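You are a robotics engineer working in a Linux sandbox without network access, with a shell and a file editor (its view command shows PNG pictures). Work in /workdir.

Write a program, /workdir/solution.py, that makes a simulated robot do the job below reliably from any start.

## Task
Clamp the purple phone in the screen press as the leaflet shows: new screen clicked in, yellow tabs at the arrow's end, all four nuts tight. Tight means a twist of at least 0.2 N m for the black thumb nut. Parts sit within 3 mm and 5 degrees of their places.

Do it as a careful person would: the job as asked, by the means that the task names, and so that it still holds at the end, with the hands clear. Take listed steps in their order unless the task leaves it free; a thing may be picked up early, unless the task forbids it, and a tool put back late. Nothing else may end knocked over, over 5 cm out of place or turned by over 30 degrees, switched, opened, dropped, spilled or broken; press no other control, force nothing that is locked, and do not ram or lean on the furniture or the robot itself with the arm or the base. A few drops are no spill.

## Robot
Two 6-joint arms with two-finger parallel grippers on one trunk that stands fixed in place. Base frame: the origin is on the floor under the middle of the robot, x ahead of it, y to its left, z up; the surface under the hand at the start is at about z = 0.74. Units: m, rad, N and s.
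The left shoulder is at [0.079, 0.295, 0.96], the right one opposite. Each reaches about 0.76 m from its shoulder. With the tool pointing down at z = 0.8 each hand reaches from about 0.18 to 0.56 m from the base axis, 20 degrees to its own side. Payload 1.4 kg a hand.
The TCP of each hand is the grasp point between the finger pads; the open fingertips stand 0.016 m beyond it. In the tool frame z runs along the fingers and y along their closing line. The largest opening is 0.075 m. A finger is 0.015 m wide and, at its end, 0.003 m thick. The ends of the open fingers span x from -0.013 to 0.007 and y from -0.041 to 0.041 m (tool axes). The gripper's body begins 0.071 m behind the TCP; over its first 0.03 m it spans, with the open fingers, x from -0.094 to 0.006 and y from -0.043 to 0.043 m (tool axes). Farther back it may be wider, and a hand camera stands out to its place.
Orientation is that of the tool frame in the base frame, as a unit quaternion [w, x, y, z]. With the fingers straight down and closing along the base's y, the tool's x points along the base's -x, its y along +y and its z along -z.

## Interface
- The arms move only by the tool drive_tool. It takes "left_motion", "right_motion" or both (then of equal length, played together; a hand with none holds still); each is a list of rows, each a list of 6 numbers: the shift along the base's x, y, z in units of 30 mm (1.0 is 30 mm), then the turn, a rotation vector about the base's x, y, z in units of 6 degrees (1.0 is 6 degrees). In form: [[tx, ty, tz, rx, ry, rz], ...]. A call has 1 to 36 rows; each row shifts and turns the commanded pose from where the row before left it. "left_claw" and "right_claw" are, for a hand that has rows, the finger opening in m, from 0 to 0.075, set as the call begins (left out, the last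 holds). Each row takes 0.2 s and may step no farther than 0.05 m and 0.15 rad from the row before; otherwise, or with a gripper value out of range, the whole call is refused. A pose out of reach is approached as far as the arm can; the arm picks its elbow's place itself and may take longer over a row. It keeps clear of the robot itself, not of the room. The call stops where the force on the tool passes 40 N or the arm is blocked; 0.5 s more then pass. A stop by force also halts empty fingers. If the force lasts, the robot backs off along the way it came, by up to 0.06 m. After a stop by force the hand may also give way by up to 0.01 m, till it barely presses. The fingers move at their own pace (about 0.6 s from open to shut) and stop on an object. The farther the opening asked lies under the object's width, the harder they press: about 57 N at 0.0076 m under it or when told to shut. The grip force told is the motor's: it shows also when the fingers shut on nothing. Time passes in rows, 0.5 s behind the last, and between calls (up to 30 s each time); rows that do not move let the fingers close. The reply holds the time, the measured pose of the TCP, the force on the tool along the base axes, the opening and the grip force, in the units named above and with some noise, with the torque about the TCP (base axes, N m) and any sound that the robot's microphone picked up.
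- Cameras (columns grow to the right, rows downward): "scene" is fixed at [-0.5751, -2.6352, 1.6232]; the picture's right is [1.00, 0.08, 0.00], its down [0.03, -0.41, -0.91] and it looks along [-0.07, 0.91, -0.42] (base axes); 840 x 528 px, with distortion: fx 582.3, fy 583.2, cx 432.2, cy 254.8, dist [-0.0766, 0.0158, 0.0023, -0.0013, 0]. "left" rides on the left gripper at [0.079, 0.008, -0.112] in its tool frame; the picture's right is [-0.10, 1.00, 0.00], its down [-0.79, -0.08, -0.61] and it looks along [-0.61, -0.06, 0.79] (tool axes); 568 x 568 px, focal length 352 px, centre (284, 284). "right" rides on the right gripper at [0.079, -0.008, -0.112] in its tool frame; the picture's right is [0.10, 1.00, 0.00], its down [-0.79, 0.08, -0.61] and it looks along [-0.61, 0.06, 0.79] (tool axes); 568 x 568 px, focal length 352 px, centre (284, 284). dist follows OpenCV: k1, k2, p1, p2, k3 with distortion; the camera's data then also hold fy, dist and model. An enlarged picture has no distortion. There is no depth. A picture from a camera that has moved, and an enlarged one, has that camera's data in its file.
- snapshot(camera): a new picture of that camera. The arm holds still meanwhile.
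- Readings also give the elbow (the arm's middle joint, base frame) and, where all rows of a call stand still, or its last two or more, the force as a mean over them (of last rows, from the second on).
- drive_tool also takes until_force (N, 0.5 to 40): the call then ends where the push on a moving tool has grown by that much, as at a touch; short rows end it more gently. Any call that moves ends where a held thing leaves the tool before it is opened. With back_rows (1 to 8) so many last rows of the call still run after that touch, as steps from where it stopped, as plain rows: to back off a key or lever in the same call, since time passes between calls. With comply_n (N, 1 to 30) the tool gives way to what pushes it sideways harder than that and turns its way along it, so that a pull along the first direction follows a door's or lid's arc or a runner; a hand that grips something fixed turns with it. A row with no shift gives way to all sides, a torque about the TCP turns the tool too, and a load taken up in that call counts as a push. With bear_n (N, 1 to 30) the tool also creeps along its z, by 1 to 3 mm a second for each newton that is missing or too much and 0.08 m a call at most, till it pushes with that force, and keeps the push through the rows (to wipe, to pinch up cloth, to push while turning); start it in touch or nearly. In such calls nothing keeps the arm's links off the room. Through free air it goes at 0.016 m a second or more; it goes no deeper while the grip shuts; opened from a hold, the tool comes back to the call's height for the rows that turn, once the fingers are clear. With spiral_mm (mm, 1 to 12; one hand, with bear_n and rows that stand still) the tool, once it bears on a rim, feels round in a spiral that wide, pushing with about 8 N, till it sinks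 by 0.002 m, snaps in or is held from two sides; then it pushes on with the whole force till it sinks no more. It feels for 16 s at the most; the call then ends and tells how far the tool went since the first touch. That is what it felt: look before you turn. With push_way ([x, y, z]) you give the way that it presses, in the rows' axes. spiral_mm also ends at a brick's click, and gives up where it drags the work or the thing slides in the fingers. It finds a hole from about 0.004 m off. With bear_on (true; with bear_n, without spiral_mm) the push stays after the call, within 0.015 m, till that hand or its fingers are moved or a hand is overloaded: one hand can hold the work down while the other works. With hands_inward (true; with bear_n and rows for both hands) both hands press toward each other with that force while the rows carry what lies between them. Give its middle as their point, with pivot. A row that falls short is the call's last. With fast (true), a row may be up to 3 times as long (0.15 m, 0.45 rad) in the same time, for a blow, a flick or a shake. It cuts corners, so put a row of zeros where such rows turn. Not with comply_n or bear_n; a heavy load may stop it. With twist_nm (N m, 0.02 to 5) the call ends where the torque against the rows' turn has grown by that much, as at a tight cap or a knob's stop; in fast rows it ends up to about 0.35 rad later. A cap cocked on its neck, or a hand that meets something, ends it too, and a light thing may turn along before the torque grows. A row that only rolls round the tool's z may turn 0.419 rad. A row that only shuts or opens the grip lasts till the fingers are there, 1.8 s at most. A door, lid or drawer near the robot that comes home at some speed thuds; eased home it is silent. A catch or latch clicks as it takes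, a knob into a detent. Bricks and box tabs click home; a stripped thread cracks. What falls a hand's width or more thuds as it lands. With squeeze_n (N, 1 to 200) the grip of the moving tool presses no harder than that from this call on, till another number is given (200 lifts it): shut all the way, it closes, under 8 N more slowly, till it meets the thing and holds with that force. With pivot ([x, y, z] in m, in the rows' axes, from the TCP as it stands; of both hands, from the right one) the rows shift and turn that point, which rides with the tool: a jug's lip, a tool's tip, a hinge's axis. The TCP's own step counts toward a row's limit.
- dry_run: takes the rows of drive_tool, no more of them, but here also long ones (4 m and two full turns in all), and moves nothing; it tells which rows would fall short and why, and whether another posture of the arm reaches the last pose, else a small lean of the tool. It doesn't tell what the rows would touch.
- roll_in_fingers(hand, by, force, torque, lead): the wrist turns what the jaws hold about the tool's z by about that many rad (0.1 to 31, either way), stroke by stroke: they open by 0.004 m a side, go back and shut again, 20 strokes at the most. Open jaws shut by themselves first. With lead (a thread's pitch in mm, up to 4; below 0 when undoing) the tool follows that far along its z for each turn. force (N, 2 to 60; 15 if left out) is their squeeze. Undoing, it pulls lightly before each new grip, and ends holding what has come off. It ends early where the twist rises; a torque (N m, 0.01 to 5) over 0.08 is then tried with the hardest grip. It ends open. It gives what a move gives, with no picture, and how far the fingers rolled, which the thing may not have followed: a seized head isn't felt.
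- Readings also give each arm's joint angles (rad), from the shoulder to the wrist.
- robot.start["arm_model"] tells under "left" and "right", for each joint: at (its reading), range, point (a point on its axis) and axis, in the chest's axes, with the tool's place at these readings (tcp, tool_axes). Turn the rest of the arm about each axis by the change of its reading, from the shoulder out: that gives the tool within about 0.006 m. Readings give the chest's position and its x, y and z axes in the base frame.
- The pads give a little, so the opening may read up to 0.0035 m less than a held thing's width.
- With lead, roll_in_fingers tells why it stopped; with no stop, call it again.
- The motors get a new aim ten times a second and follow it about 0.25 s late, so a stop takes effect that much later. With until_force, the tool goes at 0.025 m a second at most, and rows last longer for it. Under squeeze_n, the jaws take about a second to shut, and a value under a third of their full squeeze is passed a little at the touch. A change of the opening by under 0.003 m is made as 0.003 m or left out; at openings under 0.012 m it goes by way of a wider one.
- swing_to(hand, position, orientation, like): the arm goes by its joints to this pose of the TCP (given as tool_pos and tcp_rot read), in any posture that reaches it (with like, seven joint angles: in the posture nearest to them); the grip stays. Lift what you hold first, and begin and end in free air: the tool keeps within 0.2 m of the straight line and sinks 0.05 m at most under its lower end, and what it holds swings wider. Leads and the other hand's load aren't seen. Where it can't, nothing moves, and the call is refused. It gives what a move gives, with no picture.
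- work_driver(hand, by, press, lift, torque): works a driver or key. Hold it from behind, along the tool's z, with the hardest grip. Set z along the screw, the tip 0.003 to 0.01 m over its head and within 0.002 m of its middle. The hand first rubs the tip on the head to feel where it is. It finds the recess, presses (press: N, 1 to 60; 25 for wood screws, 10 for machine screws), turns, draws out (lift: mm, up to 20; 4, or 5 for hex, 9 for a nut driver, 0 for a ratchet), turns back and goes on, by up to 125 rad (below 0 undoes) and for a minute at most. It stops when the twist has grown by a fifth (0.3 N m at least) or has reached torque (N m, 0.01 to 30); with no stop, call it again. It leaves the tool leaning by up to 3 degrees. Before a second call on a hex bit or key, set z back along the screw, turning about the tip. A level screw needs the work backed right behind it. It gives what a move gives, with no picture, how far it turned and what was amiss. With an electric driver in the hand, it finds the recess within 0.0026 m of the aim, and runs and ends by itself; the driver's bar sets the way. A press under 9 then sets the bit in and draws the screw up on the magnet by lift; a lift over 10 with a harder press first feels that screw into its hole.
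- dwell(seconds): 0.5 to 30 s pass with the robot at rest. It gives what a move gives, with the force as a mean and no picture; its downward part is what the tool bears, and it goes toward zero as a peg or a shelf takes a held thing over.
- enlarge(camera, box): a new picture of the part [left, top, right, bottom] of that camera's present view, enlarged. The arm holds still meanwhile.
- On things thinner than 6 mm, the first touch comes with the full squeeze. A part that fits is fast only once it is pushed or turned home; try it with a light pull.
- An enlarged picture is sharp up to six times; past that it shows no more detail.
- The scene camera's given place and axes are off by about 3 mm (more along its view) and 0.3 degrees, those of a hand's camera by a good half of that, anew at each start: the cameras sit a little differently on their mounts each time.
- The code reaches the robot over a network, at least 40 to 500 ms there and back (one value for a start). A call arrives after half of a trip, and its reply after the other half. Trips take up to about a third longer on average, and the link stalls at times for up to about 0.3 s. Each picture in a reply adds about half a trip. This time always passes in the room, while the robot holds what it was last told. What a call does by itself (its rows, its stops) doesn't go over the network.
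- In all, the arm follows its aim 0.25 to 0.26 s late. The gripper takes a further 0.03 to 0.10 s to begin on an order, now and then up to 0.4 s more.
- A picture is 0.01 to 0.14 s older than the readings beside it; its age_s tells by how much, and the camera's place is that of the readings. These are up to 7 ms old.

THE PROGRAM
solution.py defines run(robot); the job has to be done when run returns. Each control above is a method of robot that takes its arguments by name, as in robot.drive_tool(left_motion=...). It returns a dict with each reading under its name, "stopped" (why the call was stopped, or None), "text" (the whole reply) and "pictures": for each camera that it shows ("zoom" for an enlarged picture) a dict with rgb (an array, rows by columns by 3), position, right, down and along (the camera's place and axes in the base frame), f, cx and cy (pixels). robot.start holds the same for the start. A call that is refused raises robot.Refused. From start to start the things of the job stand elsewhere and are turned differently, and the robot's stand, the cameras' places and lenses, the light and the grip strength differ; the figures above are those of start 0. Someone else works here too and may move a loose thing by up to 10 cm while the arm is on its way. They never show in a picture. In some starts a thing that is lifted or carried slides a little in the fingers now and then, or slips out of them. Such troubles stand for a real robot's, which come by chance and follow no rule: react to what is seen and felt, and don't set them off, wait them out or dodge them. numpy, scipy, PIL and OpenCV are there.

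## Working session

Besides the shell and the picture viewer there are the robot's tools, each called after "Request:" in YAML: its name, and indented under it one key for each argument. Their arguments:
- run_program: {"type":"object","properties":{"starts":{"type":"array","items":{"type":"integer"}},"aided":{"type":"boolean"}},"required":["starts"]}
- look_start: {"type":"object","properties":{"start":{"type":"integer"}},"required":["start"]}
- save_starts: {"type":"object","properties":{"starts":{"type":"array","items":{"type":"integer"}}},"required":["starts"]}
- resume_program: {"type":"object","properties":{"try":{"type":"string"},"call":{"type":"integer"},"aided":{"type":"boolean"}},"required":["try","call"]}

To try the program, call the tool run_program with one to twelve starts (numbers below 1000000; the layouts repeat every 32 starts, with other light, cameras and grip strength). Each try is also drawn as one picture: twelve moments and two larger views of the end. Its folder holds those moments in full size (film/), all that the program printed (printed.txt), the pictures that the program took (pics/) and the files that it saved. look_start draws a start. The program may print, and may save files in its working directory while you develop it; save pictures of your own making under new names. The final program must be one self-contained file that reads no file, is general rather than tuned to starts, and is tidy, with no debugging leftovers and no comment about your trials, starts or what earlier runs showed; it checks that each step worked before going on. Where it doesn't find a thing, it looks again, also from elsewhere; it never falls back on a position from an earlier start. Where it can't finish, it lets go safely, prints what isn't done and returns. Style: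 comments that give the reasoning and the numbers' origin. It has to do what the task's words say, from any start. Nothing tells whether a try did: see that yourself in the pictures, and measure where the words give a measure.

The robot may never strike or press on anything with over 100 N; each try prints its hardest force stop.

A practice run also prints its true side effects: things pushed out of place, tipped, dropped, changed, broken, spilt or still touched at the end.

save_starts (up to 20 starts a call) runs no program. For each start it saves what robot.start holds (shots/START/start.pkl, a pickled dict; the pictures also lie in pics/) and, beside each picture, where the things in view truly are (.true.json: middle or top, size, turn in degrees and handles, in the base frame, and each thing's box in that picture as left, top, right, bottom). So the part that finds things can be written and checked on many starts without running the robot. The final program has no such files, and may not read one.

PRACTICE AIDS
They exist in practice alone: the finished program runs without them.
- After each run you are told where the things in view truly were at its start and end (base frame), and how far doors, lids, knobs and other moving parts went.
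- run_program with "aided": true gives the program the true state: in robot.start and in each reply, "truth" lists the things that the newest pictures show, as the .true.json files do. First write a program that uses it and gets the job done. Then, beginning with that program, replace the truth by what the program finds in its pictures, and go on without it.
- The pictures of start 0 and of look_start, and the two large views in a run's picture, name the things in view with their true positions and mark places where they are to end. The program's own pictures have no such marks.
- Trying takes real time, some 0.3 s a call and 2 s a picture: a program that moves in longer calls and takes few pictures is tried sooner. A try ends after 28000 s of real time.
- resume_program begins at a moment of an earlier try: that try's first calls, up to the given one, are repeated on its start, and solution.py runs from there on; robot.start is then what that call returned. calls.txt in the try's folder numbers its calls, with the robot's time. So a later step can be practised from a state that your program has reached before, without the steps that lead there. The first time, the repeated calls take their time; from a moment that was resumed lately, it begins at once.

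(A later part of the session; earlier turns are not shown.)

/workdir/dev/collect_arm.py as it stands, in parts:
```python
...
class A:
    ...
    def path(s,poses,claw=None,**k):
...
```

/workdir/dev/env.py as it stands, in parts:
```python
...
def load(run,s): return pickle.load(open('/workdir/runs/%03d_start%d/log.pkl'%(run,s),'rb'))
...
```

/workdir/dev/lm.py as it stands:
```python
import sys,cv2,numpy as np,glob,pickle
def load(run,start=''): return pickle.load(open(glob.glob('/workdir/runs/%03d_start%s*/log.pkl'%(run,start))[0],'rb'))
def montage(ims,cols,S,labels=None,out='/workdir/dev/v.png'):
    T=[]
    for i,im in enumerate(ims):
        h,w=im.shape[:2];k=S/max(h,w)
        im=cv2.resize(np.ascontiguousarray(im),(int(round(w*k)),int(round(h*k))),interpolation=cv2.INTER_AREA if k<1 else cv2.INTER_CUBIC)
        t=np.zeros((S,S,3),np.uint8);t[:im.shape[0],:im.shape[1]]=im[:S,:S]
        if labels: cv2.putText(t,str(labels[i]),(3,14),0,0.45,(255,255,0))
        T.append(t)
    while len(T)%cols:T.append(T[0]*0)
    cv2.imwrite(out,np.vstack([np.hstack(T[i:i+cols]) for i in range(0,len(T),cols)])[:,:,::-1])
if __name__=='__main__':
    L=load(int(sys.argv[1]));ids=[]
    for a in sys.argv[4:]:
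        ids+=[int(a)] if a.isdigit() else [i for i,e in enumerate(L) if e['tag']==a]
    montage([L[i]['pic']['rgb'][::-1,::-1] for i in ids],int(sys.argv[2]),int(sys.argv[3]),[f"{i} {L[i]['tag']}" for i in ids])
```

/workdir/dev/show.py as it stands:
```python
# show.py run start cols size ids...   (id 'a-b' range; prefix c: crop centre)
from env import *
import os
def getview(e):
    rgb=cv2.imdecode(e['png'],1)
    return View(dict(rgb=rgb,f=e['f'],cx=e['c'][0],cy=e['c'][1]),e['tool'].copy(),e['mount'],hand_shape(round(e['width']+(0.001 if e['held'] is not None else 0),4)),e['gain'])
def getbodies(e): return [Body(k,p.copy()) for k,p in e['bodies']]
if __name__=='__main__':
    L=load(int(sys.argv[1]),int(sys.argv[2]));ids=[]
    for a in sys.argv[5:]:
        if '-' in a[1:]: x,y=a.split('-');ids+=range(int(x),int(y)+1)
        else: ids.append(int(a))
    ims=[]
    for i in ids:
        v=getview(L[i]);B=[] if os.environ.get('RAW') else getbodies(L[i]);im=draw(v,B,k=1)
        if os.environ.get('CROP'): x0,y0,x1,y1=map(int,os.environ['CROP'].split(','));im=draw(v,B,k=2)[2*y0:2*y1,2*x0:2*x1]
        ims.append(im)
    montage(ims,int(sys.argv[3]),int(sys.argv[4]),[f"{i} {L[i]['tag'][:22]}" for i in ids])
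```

```bash
cd /workdir; cat dev/src/57_map.py; echo ------; cat runs/065_start50/v.txt | cut -c1-200 | tail -40; ls runs/065_start50 runs/065_start50/pics | head -80
```

```text
# A thing that lies level on a known surface: its place and turn are open, the rest is all but known.
LYING = np.r_[0.05, 0.05, 0.3 * MM, np.array([0.15, 0.15, 20]) * DEG]
# The same for a thing that has just been found again, lying squarely or leaning on something.
SQUARE = np.r_[np.array([3, 3, 0.5]) * MM, np.array([0.3, 0.3, 4]) * DEG]
LEANING = np.r_[np.array([4, 4, 4]) * MM, np.array([5, 5, 5]) * DEG]
# What a stray thing may lie on: mat, rest, rails, base, bed, stops, plate, bars.
SURFACES = TABLE + np.array([0, REST_TOP, RAIL_TOP, PLATE_TOP, BED_TOP, 30, 42, 49, 59]) * MM
SINGLE = ("base", "phone", "screen", "pad")
# Sightings nearer than this (m) are of the same thing; the bars lie only 55 mm apart.
SAME = {"bar": 0.027, "stop": 0.04}
TRUE_NUT = 0.76   # a nut in clear view shows 0.9 of its outline; shadows and the leaflet's print match 0.7 at best


def levelled(pose, height):
    return flat(pose[0, 3], pose[1, 3], TABLE + height * MM, yaw_of(pose))


def turned_like(seen, pose):
    """Where a picture doesn't tell the two ends apart, they are taken to lie as in pose."""
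    return seen.pose @ rot_z(np.pi * (not seen.ends_known and seen.pose[:3, 0] @ pose[:3, 0] < 0))


def register(world, arm, view, kinds):
    """Put what a survey picture shows of these kinds on the map, or improve what is on it."""
    view.tool = arm.tool
    area, guesses = work_area(view), {}
    for kind in kinds:
        for seen in detect(view, kind, world.tool_covariance(arm), area):
            known = [body for body in world.of_kind(kind) if norm((body.pose - seen.pose)[:2, 3]) < SAME.get(kind, 0.06)
                     and turned_like(seen, body.pose)[:3, 0] @ body.pose[:3, 0] > 0.9]
            if not known and (seen.ends_known or kind in TWO_WAY):
                known = [Body(kind, levelled(seen.pose, LOOKS[kind][1]))]
                world.enter(known[0], LYING)
            if known and not known[0].on:
                guesses[known[0]] = turned_like(seen, known[0].pose)
    return world.observe(arm, view, list(guesses), (4, 3, 2.5), guesses)


def register_nuts(world, view):
    """Put the dark spots that could be nuts on the map; how each one lies is seen later, from close by."""
    seen = []
    for place, patch in dark_spots(view):
        known = [body for body in world.of_kind("nut") if norm(body.pose[:2, 3] - place[:2]) < 0.02]
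        nut = known[0] if known else Body("nut", flat(*place[:2], TABLE, 0))
        others = [solid for body in world.bodies if body.kind != "nut" for solid in solids(body.pieces, body.pose)]
        if nut in seen or gap(solids(nut.pieces, raised(nut.pose, 0.005)), others, 0.001) < -0.006:
            continue
        nut.support = fit_nut(view, patch, world.bodies).support
        if nut.support > TRUE_NUT:
            seen.append(nut)
            if not known:
                world.enter(nut, LYING)
    return seen


def strays(world, view, kind, tool_covariance):
    """What a picture shows of a kind beyond the things on the map, each with the attitude it is nearest to."""
    if kind == "nut":
        nuts = [fit_nut(view, patch, world.bodies) for _, patch in dark_spots(view)]
        found = [(nut, None) for nut in nuts if nut.support > TRUE_NUT]
    else:
        found = [(body, rot_y(tip * DEG)) for tip in ((0, 90, -90) if kind == "stop" else (0,))
                 for body in detect(view, kind, tool_covariance, work_area(view), kind != "base", rot_y(tip * DEG))]
    for body, attitude in found:
        shape = view.silhouette(body.pieces, body.pose) > 0
        if (body.ends_known or kind in TWO_WAY) and shape.any() and all(
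                view.silhouette(other.pieces, other.pose)[shape].mean() < 0.6 for other in world.of_kind(kind)):
            yield body, attitude


def explanations(view, body, attitude):
    """One picture leaves open how far off a thing is. These are the poses along its line of sight at which
    it would lie squarely on some surface, and lastly the leaning one that was seen."""
    pose = body.pose
    if attitude is not None:
        pose = flat(*pose[:3, 3], np.arctan2(-pose[0, 1], pose[1, 1])) @ attitude
    centre, eye = apply(body.pose, body.pieces[0].points).mean(0), view.camera[:3, 3]
    for level in SURFACES[:1] if body.kind == "base" else SURFACES:
        lying = grounded(body.kind, pose, level)
        now = apply(lying, body.pieces[0].points).mean(0)
        yield shift(*(eye + (centre - eye) * (now[2] - eye[2]) / (centre[2] - eye[2]) - now)) @ lying, SQUARE
    yield body.pose, LEANING


def agreement(views, body, sigma, scene):
    """Fit a body to several pictures in turn; gives the share of its outline that all of them then bear out."""
    covariance, found, sought = spread(sigma), 0.0, 20.0
    for last, (view, tool_covariance) in product((False, True), views):
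        prior, tool = spread(FIXED, FIXED), view.tool
        prior[:6, :6] += 0.0 if last else covariance
        prior[6:, 6:] += tool_covariance
        posterior = fit(view, [body], prior, scene, (2.5,) if last else (6, 3, 2.5))
        view.tool = tool
        if last:
            found, sought = found + body.support * body.samples, sought + body.samples
        else:
            covariance = posterior[:6, :6] + spread(sigma / 4)
    return found / sought


def relocate(world, views, kind):
    """Enter the one stray thing of a kind that the pictures agree on best, if there is any."""
    tried = []
    for view, tool_covariance in views:
        for seen, attitude in strays(world, view, kind, tool_covariance):
            for pose, sigma in explanations(view, seen, attitude):
                body = Body(kind, pose)
                near = [item for item in views if item[0].sees(item[0].project(pose[:3, 3]))]
                tried.append((agreement(near, body, sigma, world.bodies) - 0.04 * (sigma is LEANING), body, sigma))
    score, body, sigma = max(tried, key=lambda item: item[0], default=(0.0, None, None))
    if score > 0.55:
        world.enter(body, sigma)
    return score > 0.55


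def light_behind_fingers(view):
    """Whether the black fingertips stand out all round."""
    tips = view.silhouette(view.fingers[::4], view.tool)
    hand = cv2.dilate(view.silhouette(view.fingers, view.tool), np.ones((3, 3)), iterations=6)
    behind = cv2.dilate(tips, np.ones((3, 3)), iterations=25) > hand
    return np.mean(view.rgb[behind].mean(-1) < 105) < 0.02


def near_edge(view):
    """x of the table's near edge; where the mat fills the picture to its top, it is a little nearer still."""
    rows, columns = np.nonzero((membership(view.rgb, "green") > 0.8) & (view.rgb[..., 1] > 110))
    x = np.percentile(view.on_level(np.c_[columns, rows], TABLE)[:, 0], 1)
    return x - (0.035 if np.mean(rows < 5) > 0.005 else 0.005)
------
  [pic 31 call 79 t 133 survey_pictures<search]
  [pic 32 call 81 t 136 survey_pictures<search]
  [pic 33 call 83 t 138 survey_pictures<search]
  [pic 34 call 86 t 142 survey_pictures<search]
  [pic 35 call 88 t 145 survey_pictures<search]
  [pic 36 call 92 t 154 survey_pictures<search]
  [pic 37 call 94 t 156 survey_pictures<search]
  [pic 38 call 96 t 159 survey_pictures<search]
  [pic 39 call 98 t 161 survey_pictures<search]
  [pic 40 call 101 t 164 survey_pictures<search]
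  [pic 41 call 103 t 167 survey_pictures<search]
  [pic 42 call 105 t 169 survey_pictures<search]
  [pic 43 call 109 t 178 survey_pictures<search]
  [pic 44 call 112 t 181 survey_pictures<search]
  [pic 45 call 114 t 183 survey_pictures<search]
  [pic 46 call 116 t 185 survey_pictures<search]
  [pic 47 call 118 t 188 survey_pictures<search]
  [pic 48 call 120 t 191 survey_pictures<search]
  [pic 49 call 124 t 200 survey_pictures<search]
  [pic 50 call 126 t 202 survey_pictures<search]
  [pic 51 call 128 t 204 survey_pictures<search]
  [pic 52 call 130 t 205 survey_pictures<search]
  [pic 53 call 133 t 209 survey_pictures<search]
  [pic 54 call 135 t 211 survey_pictures<search]
  [pic 55 call 137 t 214 survey_pictures<search]
trouble 137 cannot find: plate
== FAILED in survey 137 Traceback (most recent call last):
  File "solution.py", line 2500, in steps
    {'survey': w.survey, 'base': w.place_base, 'click': w.click_in, 'tighten': w.tighten}.get(name, lambda: w.install(name))()
    ~~~~~~~~~~~~~~~~~~~~~~~~~~~~~~~~~~~~~~~~~~~~~~~~~~~~~~~~~~~~~~~~~~~~~~~~~~~~~~~~~~~~~~~~~~~~~~~~~~~~~~~~~~~~~~~~~~~~~~~~^^
  File "solution.py", line 1660, in survey
    self.search(shots)
    ~~~~~~~~~~~^^^^^^^
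  File "solution.py", line 2413, in f
    r = orig(self, *a, **k)
  File "solution.py", line 1672, in search
    raise Trouble("cannot find: " + ", ".join(self.missing()))
<run_path>.Trouble: cannot find: plate

  grip right 0.075 -> 0.0746 0.0 F [-4.7 -2.  -2.1]
runs/065_start50:
calls.txt
film
film.png
log.pkl
pics
printed.txt
solution.py
v.txt

runs/065_start50/pics:
000_left.json
000_left.png
000_right.json
000_right.png
000_scene.json
000_scene.png
006_left.json
006_left.png
008_left.json
008_left.png
011_left.json
011_left.png
013_left.json
013_left.png
015_left.json
015_left.png
018_left.json
018_left.png
020_zoom.json
020_zoom.png
022_zoom.json
022_zoom.png
028_right.json
028_right.png
030_right.json
030_right.png
032_right.json
032_right.png
035_zoom.json
035_zoom.png
037_zoom.json
037_zoom.png
040_right.json
040_right.png
043_right.json
043_right.png
046_right.json
046_right.png
048_right.json
048_right.png
053_left.json
053_left.png
056_left.json
056_left.png
058_left.json
058_left.png
060_left.json
060_left.png
063_left.json
063_left.png
065_left.json
065_left.png
071_right.json
071_right.png
073_right.json
073_right.png
075_right.json
075_right.png
078_right.json
078_right.png
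081_right.json
081_right.png
084_right.json
084_right.png
086_right.json
086_right.png
092_left.json
092_left.png
095_left.json
```

```bash
cd /workdir; grep -n "trouble\|heard\|==" runs/065_start31/v.txt | cut -c1-200 | tail -30; cat dev/multi.py; cat dev/seg.sh; cat dev/turns.sh
```

```text
24:== saved survey at call 39
26:== saved base at call 39
95:== saved stop at call 104
124:== saved phone at call 123
161:== saved screen at call 155
166:  call 163 drive_tool stopped  ['heard: snap']
169:== saved click at call 166
199:== saved pad at call 191
231:== saved plate at call 220
306:== saved bar at call 279
549:== saved nut at call 400
696:  call 558 drive_tool stopped  ['heard: pop']
697:  call 559 dwell stopped  ['heard: snap']
869:trouble 774 the base is not where it was
878:trouble 787 the base is not where it was
897:trouble 822 the base is not where it was
903:trouble 831 the nuts would not tighten with the screen clicked in (the base is not where it was)
904:== FAILED in tighten 831 Traceback (most recent call last):
# multi.py cols size run:start:id ...   (RAW=1 for no outlines)
from show import *
ims=[];names=[];cache={}
for a in sys.argv[3:]:
    r,s,i=map(int,a.split(':'))
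    if (r,s) not in cache: cache[r,s]=load(r,s)
    e=cache[r,s][i];v=getview(e);B=[] if os.environ.get('RAW') else getbodies(e)
    ims.append(draw(v,B,k=1));names.append(f'{s}:{i}')
montage(ims,int(sys.argv[1]),int(sys.argv[2]),names)
#!/bin/bash
# seg.sh dir firstcall lastcall : compact log between two calls
awk -v a=$2 -v b=$3 '{ if (match($0,/call [0-9]+/)) c=substr($0,RSTART+5,RLENGTH-5)+0; if (c>=a && c<=b) print }' /workdir/runs/$1/v.txt | sed -E 's/ +/ /g; s/\[ /[/g; s/ t [0-9]+ glance<glance//; s/pic //; s/0\.([0-9]{2})\b/.\1/g; s/stopped stopped//' | tr '\n' '|' | sed -E 's/\| \[/\n[/g; s/\| ?/; /g' | cut -c1-${4:-330}
echo
#!/bin/bash
# turns.sh dir: the drawing-up strokes
python3 - /workdir/runs/$1/v.txt <<'PY'
import sys,re
o='';down={};up=False
for l in open(sys.argv[1]):
    if l.startswith('stroke'): o+=re.sub(r' +',' ',re.sub(r'yaw \S+ |lean.*\] |^.*?\] ','',l.strip()))+'; '
    m=re.match(r'turn (\d) h (\S+) sup \S+ tw (\S+) got (\S+) (\w+) Tz (\S+) count (\S+) err (\S*) F',l)
    if m:
        if m[3]=='0.25' and not up: down.setdefault(m[1],[]).append(m); continue
        if not up:
            for n,v in down.items(): o+=f'\n down{n}: h {v[0][2]}..{v[-1][2]} count {v[-1][7]} stops {sum(x[5]=="True" for x in v)} err '+','.join(x[8] for x in v)
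            o+='\n'
        up=True; o+=f'{m[1]}:{m[7]}{"!" if m[5]=="True" else ""}({m[6]}{","+m[8] if m[8] else ""}) '
    elif 'heard' in l: o+=''.join(x[0].upper() for x in re.findall('pop|snap|crack|thud',l))+' '
    elif (l.startswith('trouble') or l.startswith('click') or l.startswith('== [DF]')): o+=l.strip()+' '
print(o, '' if up else {n:len(v) for n,v in down.items()})
PY
```

```bash
cd /workdir/dev; RAW=1 python3 multi.py 4 420 65:50:0 65:50:1 65:50:2 65:50:3 65:50:4 65:50:5 65:50:8 65:50:9 65:50:10 65:50:13 65:50:14 65:50:15; cat show.py; sed -n 1,30p ../runs/065_start50/v.txt | cut -c1-200
```

```text
# show.py run start cols size ids...   (id 'a-b' range; prefix c: crop centre)
from env import *
import os
def getview(e):
    rgb=cv2.imdecode(e['png'],1)
    return View(dict(rgb=rgb,f=e['f'],cx=e['c'][0],cy=e['c'][1]),e['tool'].copy(),e['mount'],hand_shape(round(e['width']+(0.001 if e['held'] is not None else 0),4)),e['gain'])
def getbodies(e): return [Body(k,p.copy()) for k,p in e['bodies']]
if __name__=='__main__':
    L=load(int(sys.argv[1]),int(sys.argv[2]));ids=[]
    for a in sys.argv[5:]:
        if '-' in a[1:]: x,y=a.split('-');ids+=range(int(x),int(y)+1)
        else: ids.append(int(a))
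    ims=[]
    for i in ids:
        v=getview(L[i]);B=[] if os.environ.get('RAW') else getbodies(L[i]);im=draw(v,B,k=1)
        if os.environ.get('CROP'): x0,y0,x1,y1=map(int,os.environ['CROP'].split(','));im=draw(v,B,k=2)[2*y0:2*y1,2*x0:2*x1]
        ims.append(im)
    montage(ims,int(sys.argv[3]),int(sys.argv[4]),[f"{i} {L[i]['tag'][:22]}" for i in ids])
  [pic 0 call 5 t 7 survey_pictures<survey]
  [pic 1 call 7 t 10 survey_pictures<survey]
  [pic 2 call 9 t 12 survey_pictures<survey]
  [pic 3 call 11 t 14 survey_pictures<survey]
  [pic 4 call 13 t 16 survey_pictures<survey]
  [pic 5 call 15 t 19 survey_pictures<survey]
  grip left 0.03 -> 0.0302 0.0 F [1.1 0.5 0.2]
  [pic 6 call 17 t 22 calibrate_mount<survey_pictures]
  grip left 0.075 -> 0.0746 0.1 F [ 0.  -0.3  0.1]
  [pic 7 call 19 t 23 calibrate_mount<survey_pictures]
  [pic 8 call 23 t 32 survey_pictures<survey]
  [pic 9 call 25 t 34 survey_pictures<survey]
  [pic 10 call 27 t 36 survey_pictures<survey]
  grip right 0.03 -> 0.0304 0.1 F [1.  0.3 0.5]
  [pic 11 call 29 t 39 calibrate_mount<survey_pictures]
  grip right 0.075 -> 0.0746 0.0 F [3.4 0.9 0.4]
  [pic 12 call 31 t 41 calibrate_mount<survey_pictures]
  [pic 13 call 33 t 43 survey_pictures<survey]
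  [pic 14 call 36 t 46 survey_pictures<survey]
  [pic 15 call 38 t 49 survey_pictures<survey]
  [pic 16 call 40 t 52 survey_pictures<survey]
mapped, missing ['plate']
  [pic 17 call 44 t 86 survey_pictures<search]
  [pic 18 call 46 t 88 survey_pictures<search]
  [pic 19 call 48 t 90 survey_pictures<search]
  [pic 20 call 50 t 92 survey_pictures<search]
  [pic 21 call 52 t 95 survey_pictures<search]
  [pic 22 call 54 t 98 survey_pictures<search]
  [pic 23 call 58 t 107 survey_pictures<search]
  [pic 24 call 60 t 109 survey_pictures<search]
```

View /workdir/dev/v.png

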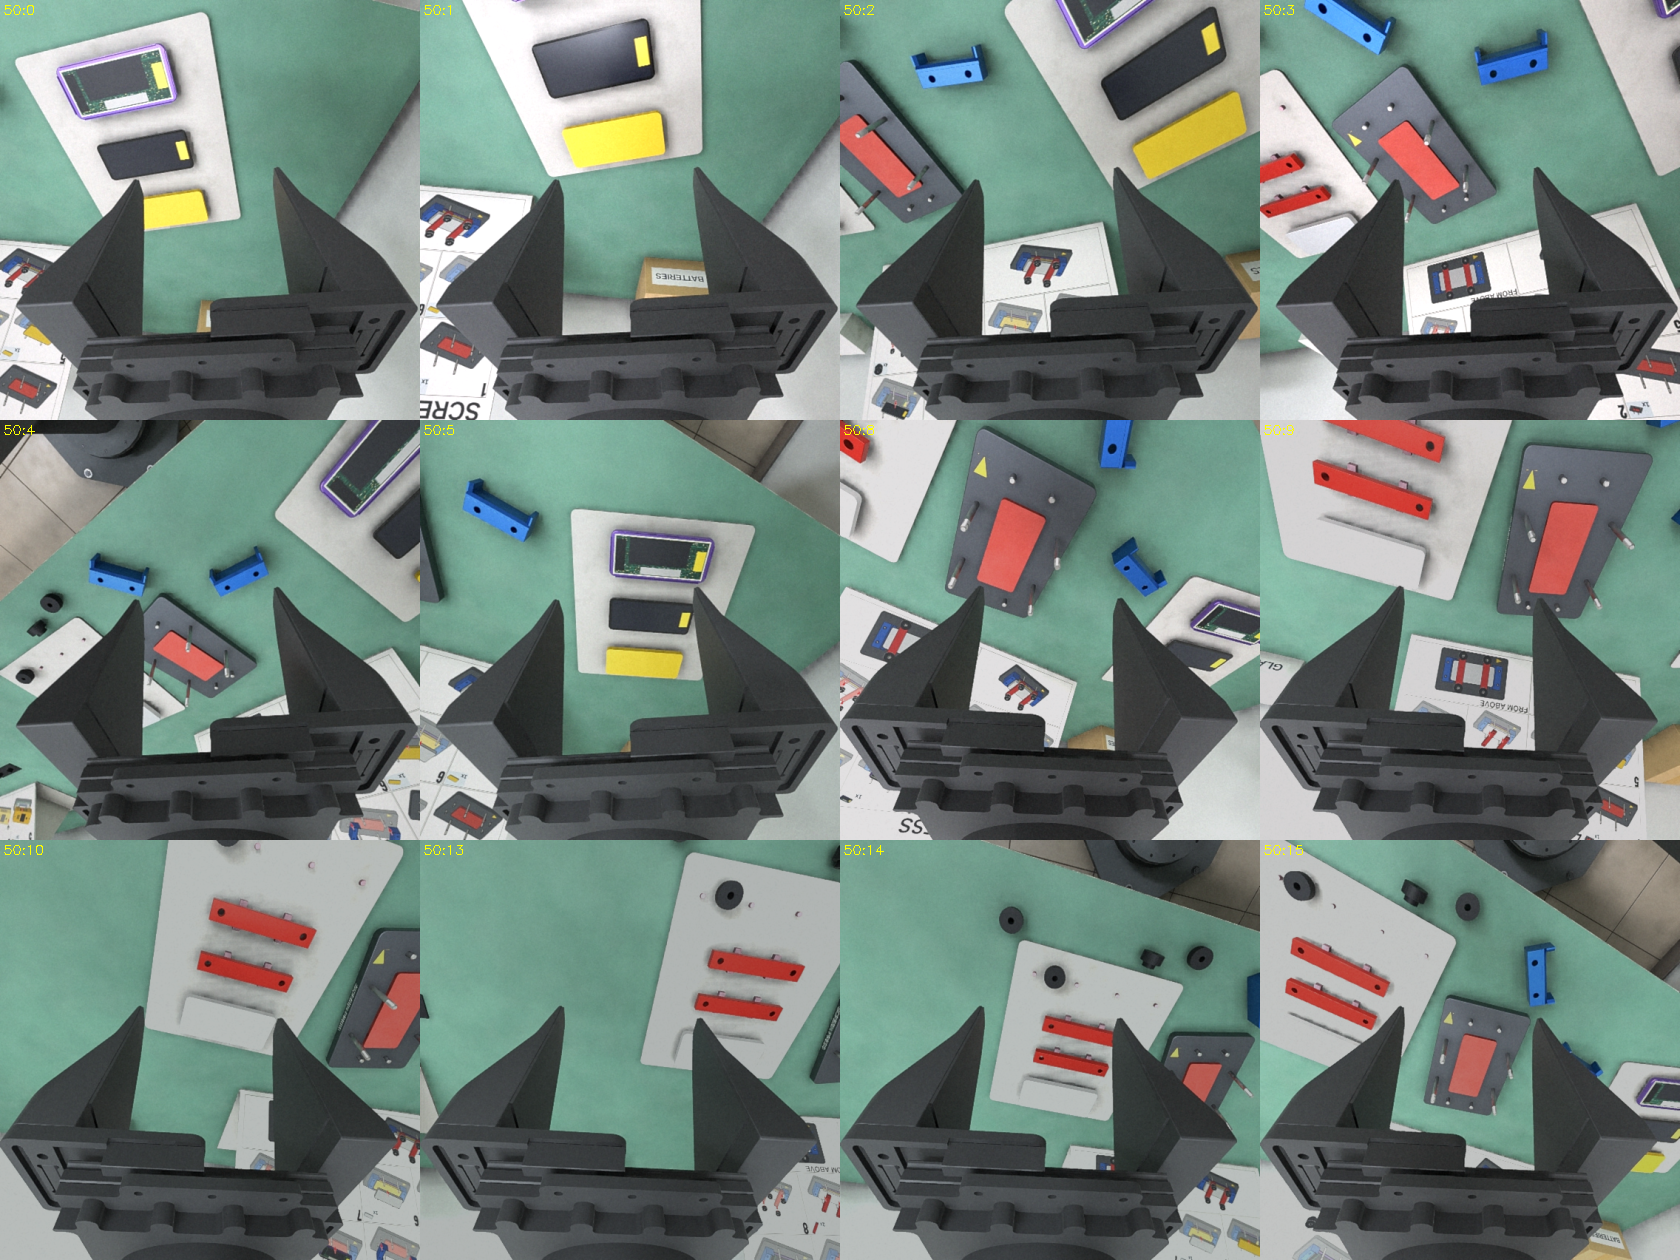

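```bash
cd /workdir/dev; python3 - <<'E'
import cv2,numpy as np,glob
fs=sorted(glob.glob('../runs/065_start50/pics/*.png'))
print(len(fs))
sel=['030_right','032_right','040_right','043_right','071_right','073_right','075_right','078_right','081_right','084_right','013_left','065_left']
ims=[cv2.resize(cv2.imread(f'../runs/065_start50/pics/{s}.png'),(420,420),interpolation=cv2.INTER_AREA) for s in sel]
for im,s in zip(ims,sel): cv2.putText(im,s,(4,14),0,.5,(0,255,255),1)
cv2.imwrite('v.png',np.vstack([np.hstack(ims[i:i+4]) for i in range(0,12,4)]))
E
cat src/30_vision.py
```

```text
59


# ---------------------------------------------------------------- fitting shapes to a picture

def nominal_mount(hand):
    """The hand camera in the tool frame (x right, y down, z along its view), from the robot's data."""
    s = SIDE[hand]
    mount = shift(0.079, 0.0078 * s, -0.1123)
    mount[:3, :3] = Rotation.from_matrix([[-0.0973 * s, -0.7870, -0.6092],
                                          [0.9953, -0.0769 * s, -0.0595 * s],
                                          [0.0, -0.6120, 0.7908]]).as_matrix()
    return mount


def soft(x):
    return 0.5 + 0.5 * np.tanh(x)


def membership(rgb, colour):
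    """How far (0 to 1) white-balanced pixels have the colour; ratios, so that shade doesn't count."""
    r, g, b = rgb[..., 0], rgb[..., 1], rgb[..., 2]
    level = np.maximum(np.maximum(r, g), b) + 12
    if colour == "blue":
        return soft(((b - np.maximum(r, 0.5 * (r + g))) / level - 0.25) / 0.15) * soft((b - g) / level / 0.1 + 0.5)
    if colour == "red":
        return soft(((r - np.maximum(g, b)) / level - 0.25) / 0.15)
    if colour == "yellow":
        return soft(((np.minimum(r, g) - b) / level - 0.27) / 0.12)
    if colour == "unpurple":
        return -membership(rgb, "purple")
    if colour == "purple":
        return soft(((np.minimum(r, b) - g) / level - 0.06) / 0.06)
    green = soft(((g - 0.5 * (r + b)) / level - 0.09) / 0.06) * soft((g - r) / level / 0.05 - 1)
    if colour == "green":
        return green
    if colour == "grey":
        return 1 - green
    if colour == "steel":
        return np.log(rgb.min(-1) + 8) / 1.5
    brightness = np.log(rgb.mean(-1) + 8) / 1.5
    if colour == "tab":
        # Glare on the glass bleaches the yellow, but leaves it lighter than the black round it.
        return brightness + membership(rgb, "yellow")
    if colour == "silver":
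        # The plate is a few per cent bluer than the white rests.
        return brightness + 4 * np.clip((b - g) / level, -0.1, 0.07)
    return -brightness


class Body:
    """A shape at a pose."""

    def __init__(self, kind, pose, pieces=None):
        self.kind, self.pose = kind, pose
        self.pieces = pieces or SHAPES[kind]
        self.support = 0.0   # share of the visible outline that the last fit found
        self.samples = 0
        self.ends_known = kind not in TWO_WAY
        self.on = None       # the body that it is seated on

    @property
    def merit(self):
        """Above zero where the last fit found the body: half of its outline, and enough of that."""
        return self.support - 0.5 if self.samples >= 12 else -1.0


class View:
    """One hand-camera picture, with the tool pose it is believed to be taken from."""

    def __init__(self, picture, tool, mount, fingers, gain=(1.0, 1.0, 1.0)):
        self.rgb = picture["rgb"].astype(np.float32) * np.float32(gain)
        self.f = picture["f"]
        self.centre = np.array([picture["cx"], picture["cy"]]) - 0.5
        self.size = np.array(self.rgb.shape[1::-1])
        self.tool, self.mount, self.fingers = tool, mount, fingers[:-1]

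    @property
    def camera(self):
        return self.tool @ self.mount

    def project(self, points):
        local = apply(inv(self.camera), points)
        return self.centre + self.f * local[..., :2] / np.maximum(local[..., 2:], 0.005)

    def rays(self, pixels):
        local = np.concatenate([(pixels - self.centre) / self.f, np.ones_like(pixels[..., :1])], -1)
        return local @ self.camera[:3, :3].T

    def on_level(self, pixels, z):
        rays, eye = self.rays(np.asarray(pixels, float)), self.camera[:3, 3]
        return eye + rays * ((z - eye[2]) / np.minimum(rays[..., 2:], -1e-3))

    def sees(self, pixels, border=0):
        return np.all((pixels >= border) & (pixels < self.size - 1 - border), axis=-1)

    def silhouette(self, pieces, pose):
        mask = np.zeros(self.rgb.shape[:2], np.uint8)
        for piece in pieces:
            if not piece.mark:
                hull = cv2.convexHull(np.clip(self.project(apply(pose, piece.points)), -9e3, 9e3).astype(np.float32))
                cv2.fillConvexPoly(mask, (hull * 8).astype(np.int32), 1, shift=3)
        return mask


def ray_entry(planes, eye, rays, margin=0.0):
    """Where (in units of the rays) they enter a convex solid, or infinity where they miss it."""
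    along = rays @ planes[:, :3].T
    along = np.where(np.abs(along) < 1e-12, 1e-12, along)
    t = -(planes[:, :3] @ eye + planes[:, 3] - margin) / along
    enter, leave = np.where(along < 0, t, -9e9).max(1), np.where(along > 0, t, 9e9).min(1)
    return np.where((enter < leave) & (leave > 0), enter, np.inf)


def outline(view, body, scene, spacing=5.0):
    """Points (body frame) on the body's visible outlines, their outward picture normals and pieces."""
    eye = view.camera[:3, 3]
    points, normals, owners = [], [], []
    for index, piece in enumerate(body.pieces):
        world = apply(body.pose, piece.points)
        if piece.colour is None or apply(inv(view.camera), world)[:, 2].min() < 0.02:
            continue
        # Seen slantwise a mark is only a few pixels wide; the plate's large top lasts longer.
        sight = eye - world.mean(0)
        if piece.mark and piece.mark * sight @ body.pose[:3, 2] < (0.08 if body.kind == "plate" else 0.2) * norm(sight):
            continue
        pixels = view.project(world)
        order = cv2.convexHull(pixels.astype(np.float32), returnPoints=False)[:, 0]
        order = np.r_[order, order[0]]
        sides = np.diff(pixels[order], axis=0)
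        lengths = np.maximum(np.hypot(*sides.T), 1e-6)
        ends = np.r_[0, np.cumsum(lengths)]
        at = np.arange(0.5, ends[-1] / spacing) * spacing
        side = np.clip(np.searchsorted(ends, at) - 1, 0, len(sides) - 1)
        part = ((at - ends[side]) / lengths[side])[:, None]
        points.append(piece.points[order[side]] * (1 - part) + piece.points[order[side + 1]] * part)
        normals.append(sides[side][:, ::-1] * [1, -1] / lengths[side, None])
        owners.append(np.full(len(at), index))
    if not points:
        return np.zeros((0, 3)), np.zeros((0, 2)), np.zeros(0, int)
    points, normals, owners = np.vstack(points), np.vstack(normals), np.concatenate(owners)
    world = apply(body.pose, points)
    pixels = view.project(world)
    keep = view.sees(pixels, 4)
    points, normals, owners, world, pixels = (a[keep] for a in (points, normals, owners, world, pixels))
    colours = np.array([piece.colour or "" for piece in body.pieces])[owners]
    solid = np.array([not piece.mark for piece in body.pieces])[owners]
    beside = view.rays(pixels + 2 * normals)
    keep = np.ones(len(points), bool)
    others = [other for other in scene if other is not body]
    if body.kind != "fingers":
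        others.append(Body("fingers", view.tool, view.fingers))
    for other in [body] + others:
        back = inv(other.pose)
        local_eye, sight, past = apply(back, eye), (world - eye) @ back[:3, :3].T, beside @ back[:3, :3].T
        # Things that are known less exactly than the body's own pieces hide a little more.
        margin = 0.0 if other is body else 0.8 * MM
        for index, piece in enumerate(other.pieces):
            if piece.mark or not may_overlap(view, other, piece, pixels):
                continue
            foreign = ~((other is body) & (owners == index))
            keep &= ~(foreign & (ray_entry(piece.planes, local_eye, sight, margin) < 0.995))
            alike = foreign & solid & (colours == piece.colour)
            if alike.any():
                keep &= ~(alike & np.isfinite(ray_entry(piece.planes, local_eye, past, margin)))
    return points[keep], normals[keep], owners[keep]


def may_overlap(view, body, piece, pixels):
    if not len(pixels):
        return False
    corners = view.project(apply(body.pose, piece.points))
    return np.all(corners.min(0) < pixels.max(0) + 20) and np.all(corners.max(0) > pixels.min(0) - 20)


def find_edges(view, pixels, normals, colours, reach):
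    """For each outline point, the offset (px) to the edge where its colour ends, and the edge's strength."""
    steps = np.arange(-reach - 4, reach + 4.1, 0.5)
    profile = 0
    for aside in (-1.2, 0, 1.2):
        grid = (pixels + aside * normals[:, ::-1] * [1, -1])[:, None] + steps[:, None] * normals[:, None]
        profile = profile + cv2.remap(view.rgb, grid.astype(np.float32), None, cv2.INTER_LINEAR,
                                      borderMode=cv2.BORDER_REPLICATE) / 3
    inside = np.zeros(profile.shape[:2])
    for colour in set(colours):
        inside[colours == colour] = membership(profile[colours == colour], colour)
    drop = -gaussian_filter1d(inside, 1.6, axis=1, order=1, mode="nearest") * 5
    score = drop * (1 - 0.5 * (steps / reach) ** 2) * (np.abs(steps) <= reach)
    best = np.clip(score.argmax(1), 8, len(steps) - 9)
    rows = np.arange(len(best))[:, None]
    # Ratios shift an edge towards its darker side; the plain colour step close by has no such bias.
    near = best[:, None] + np.arange(-3, 4)
    change = profile[rows[:, 0], best + 4] - profile[rows[:, 0], best - 4]
    slope = np.einsum("nkc,nc->nk", gaussian_filter1d(profile, 1.4, axis=1, order=1)[rows, near], change)
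    peak = np.clip(slope.argmax(1), 1, 5)
    left, mid, right = (slope[rows[:, 0], peak + k] for k in (-1, 0, 1))
    fine = np.clip(0.5 * (left - right) / np.minimum(left - 2 * mid + right, -1e-6), -1, 1)
    return steps[best] + 0.5 * (peak - 3 + fine), drop[rows[:, 0], best]


def measure(view, body, scene, reach):
    points, normals, owners = outline(view, body, scene)
    if len(points) < 6:
        return None
    pixels = view.project(apply(body.pose, points))
    offsets, strength = find_edges(view, pixels, normals, np.array([body.pieces[i].colour for i in owners]), reach)
    return points, normals, pixels + offsets[:, None] * normals, np.clip((strength - 0.03) / 0.08, 0, 1), owners


def residuals(view, body, found):
    """Distances (px) of the outline from the found edges, and how they change with each point's place."""
    points, normals, targets = found[:3]
    world = apply(body.pose, points)
    local = apply(inv(view.camera), world)
    gradient = np.c_[normals, -(normals * local[:, :2]).sum(1) / local[:, 2]] * view.f / local[:, 2:]
    return ((view.project(world) - targets) * normals).sum(1), gradient @ view.camera[:3, :3].T, world


def spread(*sigmas):
    return np.diag(np.concatenate(sigmas) ** 2)


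def fit(view, bodies, covariance, scene=(), reaches=(10, 5, 2.5), guesses=None):
    """Move the bodies and the tool till the outlines lie on the picture's edges.

    covariance is the prior for their steps (the tool's last); the posterior is returned.
    guesses gives some bodies a pose to start the search from."""
    scene = list(bodies) + [other for other in scene if other not in bodies]
    prior, size = np.linalg.inv(covariance), len(covariance)
    first = [body.pose for body in bodies] + [view.tool]
    for body in bodies:
        body.pose = (guesses or {}).get(body, body.pose)
    for reach in reaches:
        found = [measure(view, body, scene, reach) for body in bodies]
        for scale in (0.6 * reach, 0.4 * reach, 0.3 * reach, 0.25 * reach):
            now = [body.pose for body in bodies] + [view.tool]
            matrix = prior.copy()
            vector = -prior @ np.concatenate([between(a, b) for a, b in zip(first, now)])
            for k, (body, edges) in enumerate(zip(bodies, found)):
                if edges is None:
                    continue
                error, gradient, world = residuals(view, body, edges)
                jacobian = np.zeros((len(error), size))
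                jacobian[:, 6 * k:6 * k + 6] = np.c_[gradient, np.cross(world - body.pose[:3, 3], gradient)]
                jacobian[:, -6:] = -np.c_[gradient, np.cross(world - view.tool[:3, 3], gradient)]
                # Neighbouring points share their errors, so each counts as if it were good to 1 px only.
                weight = edges[3] / (1 + (error / scale) ** 2) ** 2 / max(1.0, scale)
                matrix += jacobian.T @ (weight[:, None] * jacobian)
                vector -= jacobian.T @ (weight * error)
            step = np.linalg.solve(matrix, vector).reshape(-1, 6)
            for body, change in zip(bodies, step):
                body.pose = moved(body.pose, change)
            view.tool = moved(view.tool, step[-1])
    for body, edges in zip(bodies, found):
        body.samples, body.support = 0, 0.0
        if edges is not None:
            close = np.abs(residuals(view, body, edges)[0]) < max(1.0, view.f / 700)
            body.samples, body.support = len(close), float(np.mean(close * edges[3]))
    return np.linalg.inv(matrix)
```

View /workdir/dev/v.png

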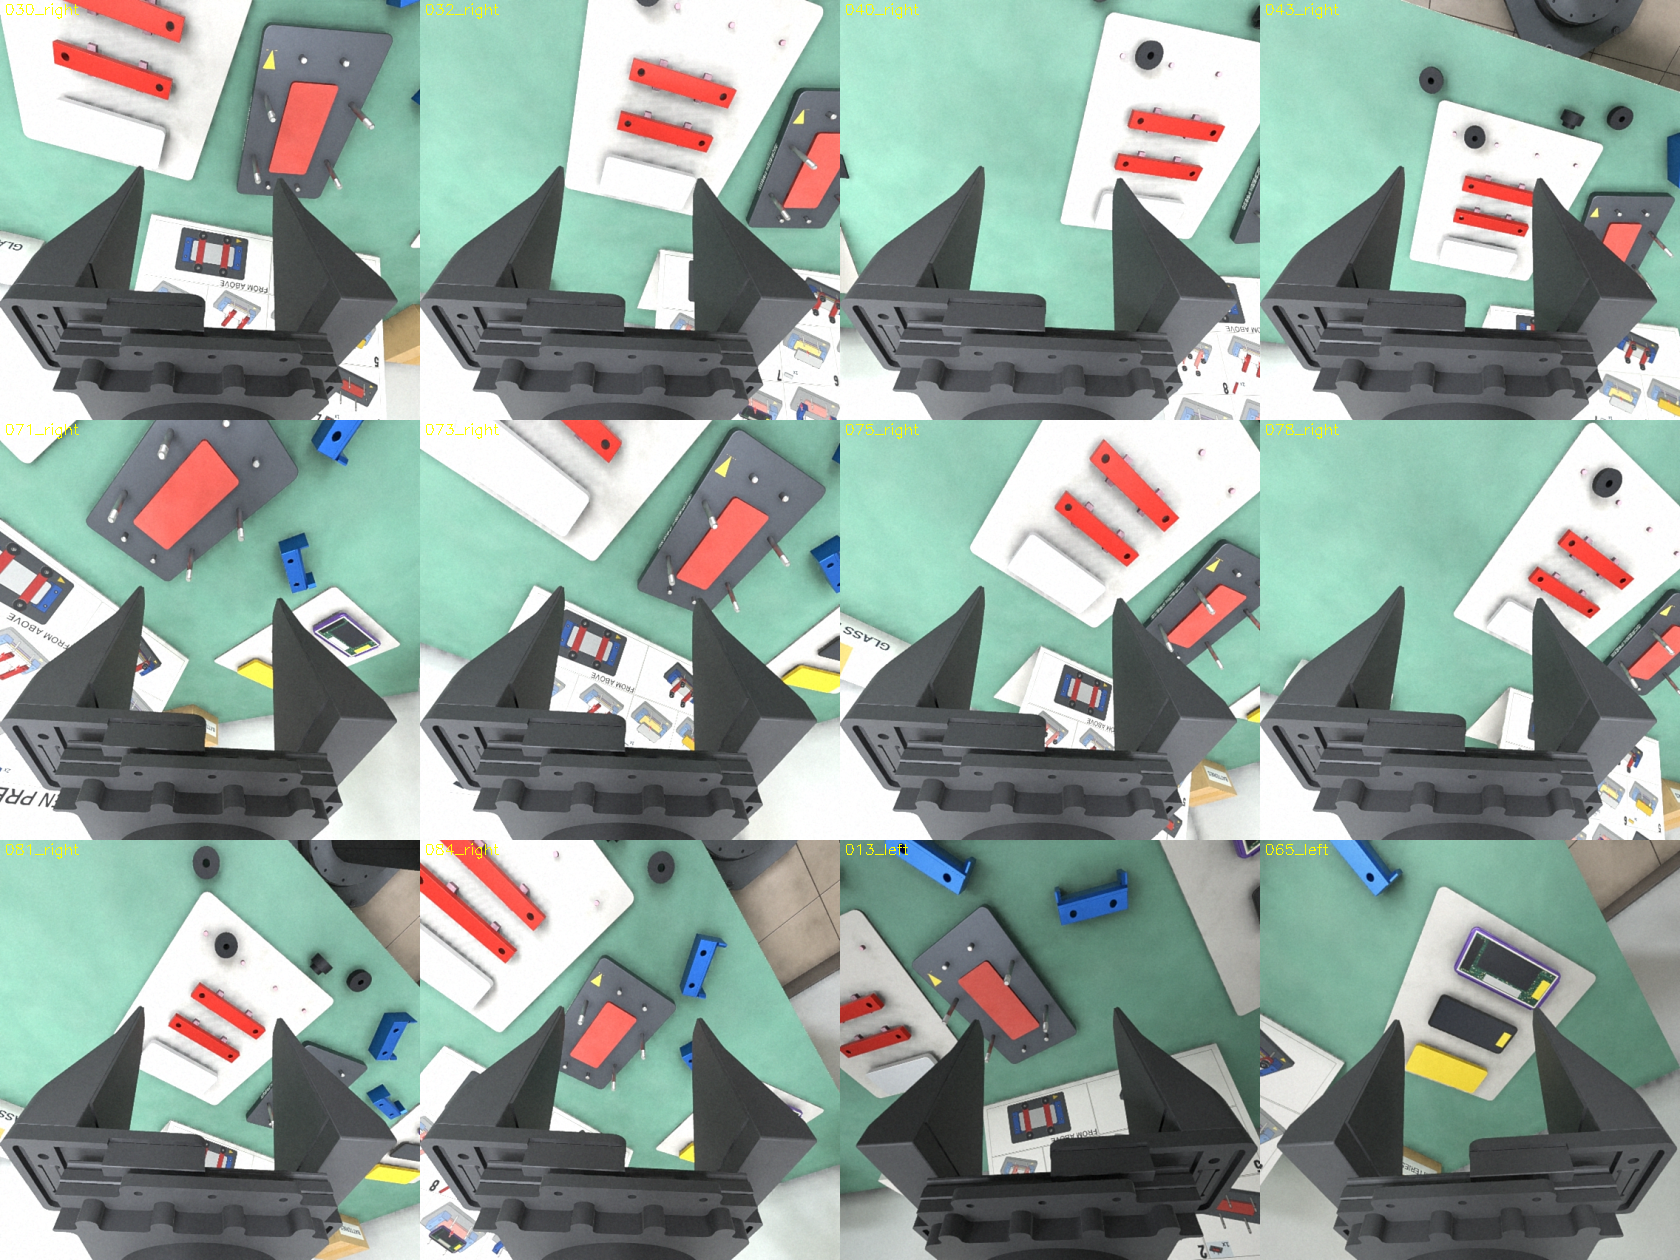

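```bash
cd /workdir/dev; cat env.py | head -60; python3 - <<'E'
from show import *
import glob,re,os
seen={}
for d in sorted(glob.glob('../runs/0[56]*_start*')):
    s=int(d.split('start')[1]); r=int(os.path.basename(d)[:3])
    if os.path.exists(d+'/log.pkl') and os.path.exists(d+'/pics/000_scene.png'): seen[s]=r
out=[]
for s,r in sorted(seen.items()):
    try: L=load(r,s)
    except Exception as ex: continue
    g={}
    for e in L[:17]:
        if 'survey_pictures<survey' in e['tag']:
            rgb=cv2.imdecode(e['png'],1)
            g.setdefault('L' if e['mount'][1,3]>0 else 'R',[]).append((np.mean(e['gain']),(rgb.min(-1)>246).mean()))
    if g: out.append(f"{s}({r}) "+' '.join(f"{k}:{np.median([a for a,b in v]):.2f}/{np.mean([b for a,b in v]):.2f}" for k,v in g.items()))
print(' | '.join(out))
E
```

```text
import sys,glob,pickle,json,time;sys.path.insert(0,'/workdir/dev')
for f in sorted(glob.glob('/workdir/dev/src/*.py')): exec(compile(open(f).read(),f,'exec'))
from lm import montage
from kin import things
np.set_printoptions(precision=2,suppress=True,linewidth=180)
NAMES={'screen press base':'base','purple phone':'phone','new black screen':'screen','yellow cushion pad':'pad','pressure plate':'plate','red clamp bar':'bar','blue end stop':'stop','black thumb nut':'nut'}
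def load(run,s): return pickle.load(open('/workdir/runs/%03d_start%d/log.pkl'%(run,s),'rb'))
class Fake:
    def __init__(s,n): s.start=pickle.load(open(f'/workdir/shots/{n}/start.pkl','rb'))
def mkview(a,e):
    a.reply=e['reply']
    return View(dict(rgb=e['rgb'],f=e['f'],cx=e['c'][0],cy=e['c'][1]),a.tool,a.mount,hand_shape(round(a.width,4)),a.gain)
def draw(v,bodies,scene=(),k=1):
    im=np.clip(v.rgb,0,255).astype(np.uint8);im=cv2.resize(im,None,fx=k,fy=k,interpolation=cv2.INTER_CUBIC)
    for b in bodies:
        P,N,O=outline(v,b,list(bodies)+list(scene))
        if not len(P): continue
        uv=v.project(apply(b.pose,P))
        for u in uv: cv2.circle(im,tuple(((u+.5)*k*8-4).astype(int)),8,(255,0,255),-1,cv2.LINE_AA,3)
    return im
0(55) L:1.09/0.00 R:0.99/0.00 | 2(55) L:0.99/0.03 R:1.07/0.00 | 6(55) L:1.15/0.00 R:0.93/0.01 | 7(55) L:0.97/0.02 R:1.09/0.00 | 9(55) L:1.24/0.00 R:1.16/0.00 | 11(55) L:0.94/0.05 R:0.98/0.00 | 12(64) L:1.04/0.00 R:1.19/0.00 | 14(65) L:1.12/0.00 R:0.98/0.00 | 16(64) L:0.86/0.06 R:0.95/0.03 | 17(64) L:1.01/0.03 R:0.97/0.00 | 18(64) L:1.23/0.00 R:1.24/0.00 | 20(64) L:1.09/0.00 R:1.03/0.02 | 22(64) L:0.95/0.02 R:0.92/0.01 | 23(64) L:1.17/0.00 R:1.10/0.00 | 25(55) L:0.96/0.01 R:0.94/0.00 | 27(64) L:1.14/0.00 R:1.08/0.00 | 28(64) L:0.97/0.01 R:0.83/0.06 | 29(64) L:0.99/0.02 R:1.01/0.01 | 30(55) L:0.99/0.03 R:1.15/0.01 | 31(65) L:1.05/0.01 R:0.99/0.00 | 44(65) L:1.09/0.00 R:1.07/0.00 | 48(65) L:1.06/0.00 R:0.87/0.06 | 49(65) L:1.19/0.00 R:1.08/0.00 | 50(65) L:1.05/0.00 R:0.77/0.15 | 52(65) L:1.01/0.01 R:0.94/0.04 | 54(65) L:1.06/0.00 R:1.08/0.00 | 55(65) L:1.08/0.00 R:1.12/0.00 | 59(65) L:1.01/0.00 R:0.83/0.03 | 60(65) L:1.01/0.02 R:0.90/0.05 | 61(65) L:1.01/0.02 R:0.99/0.01
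```

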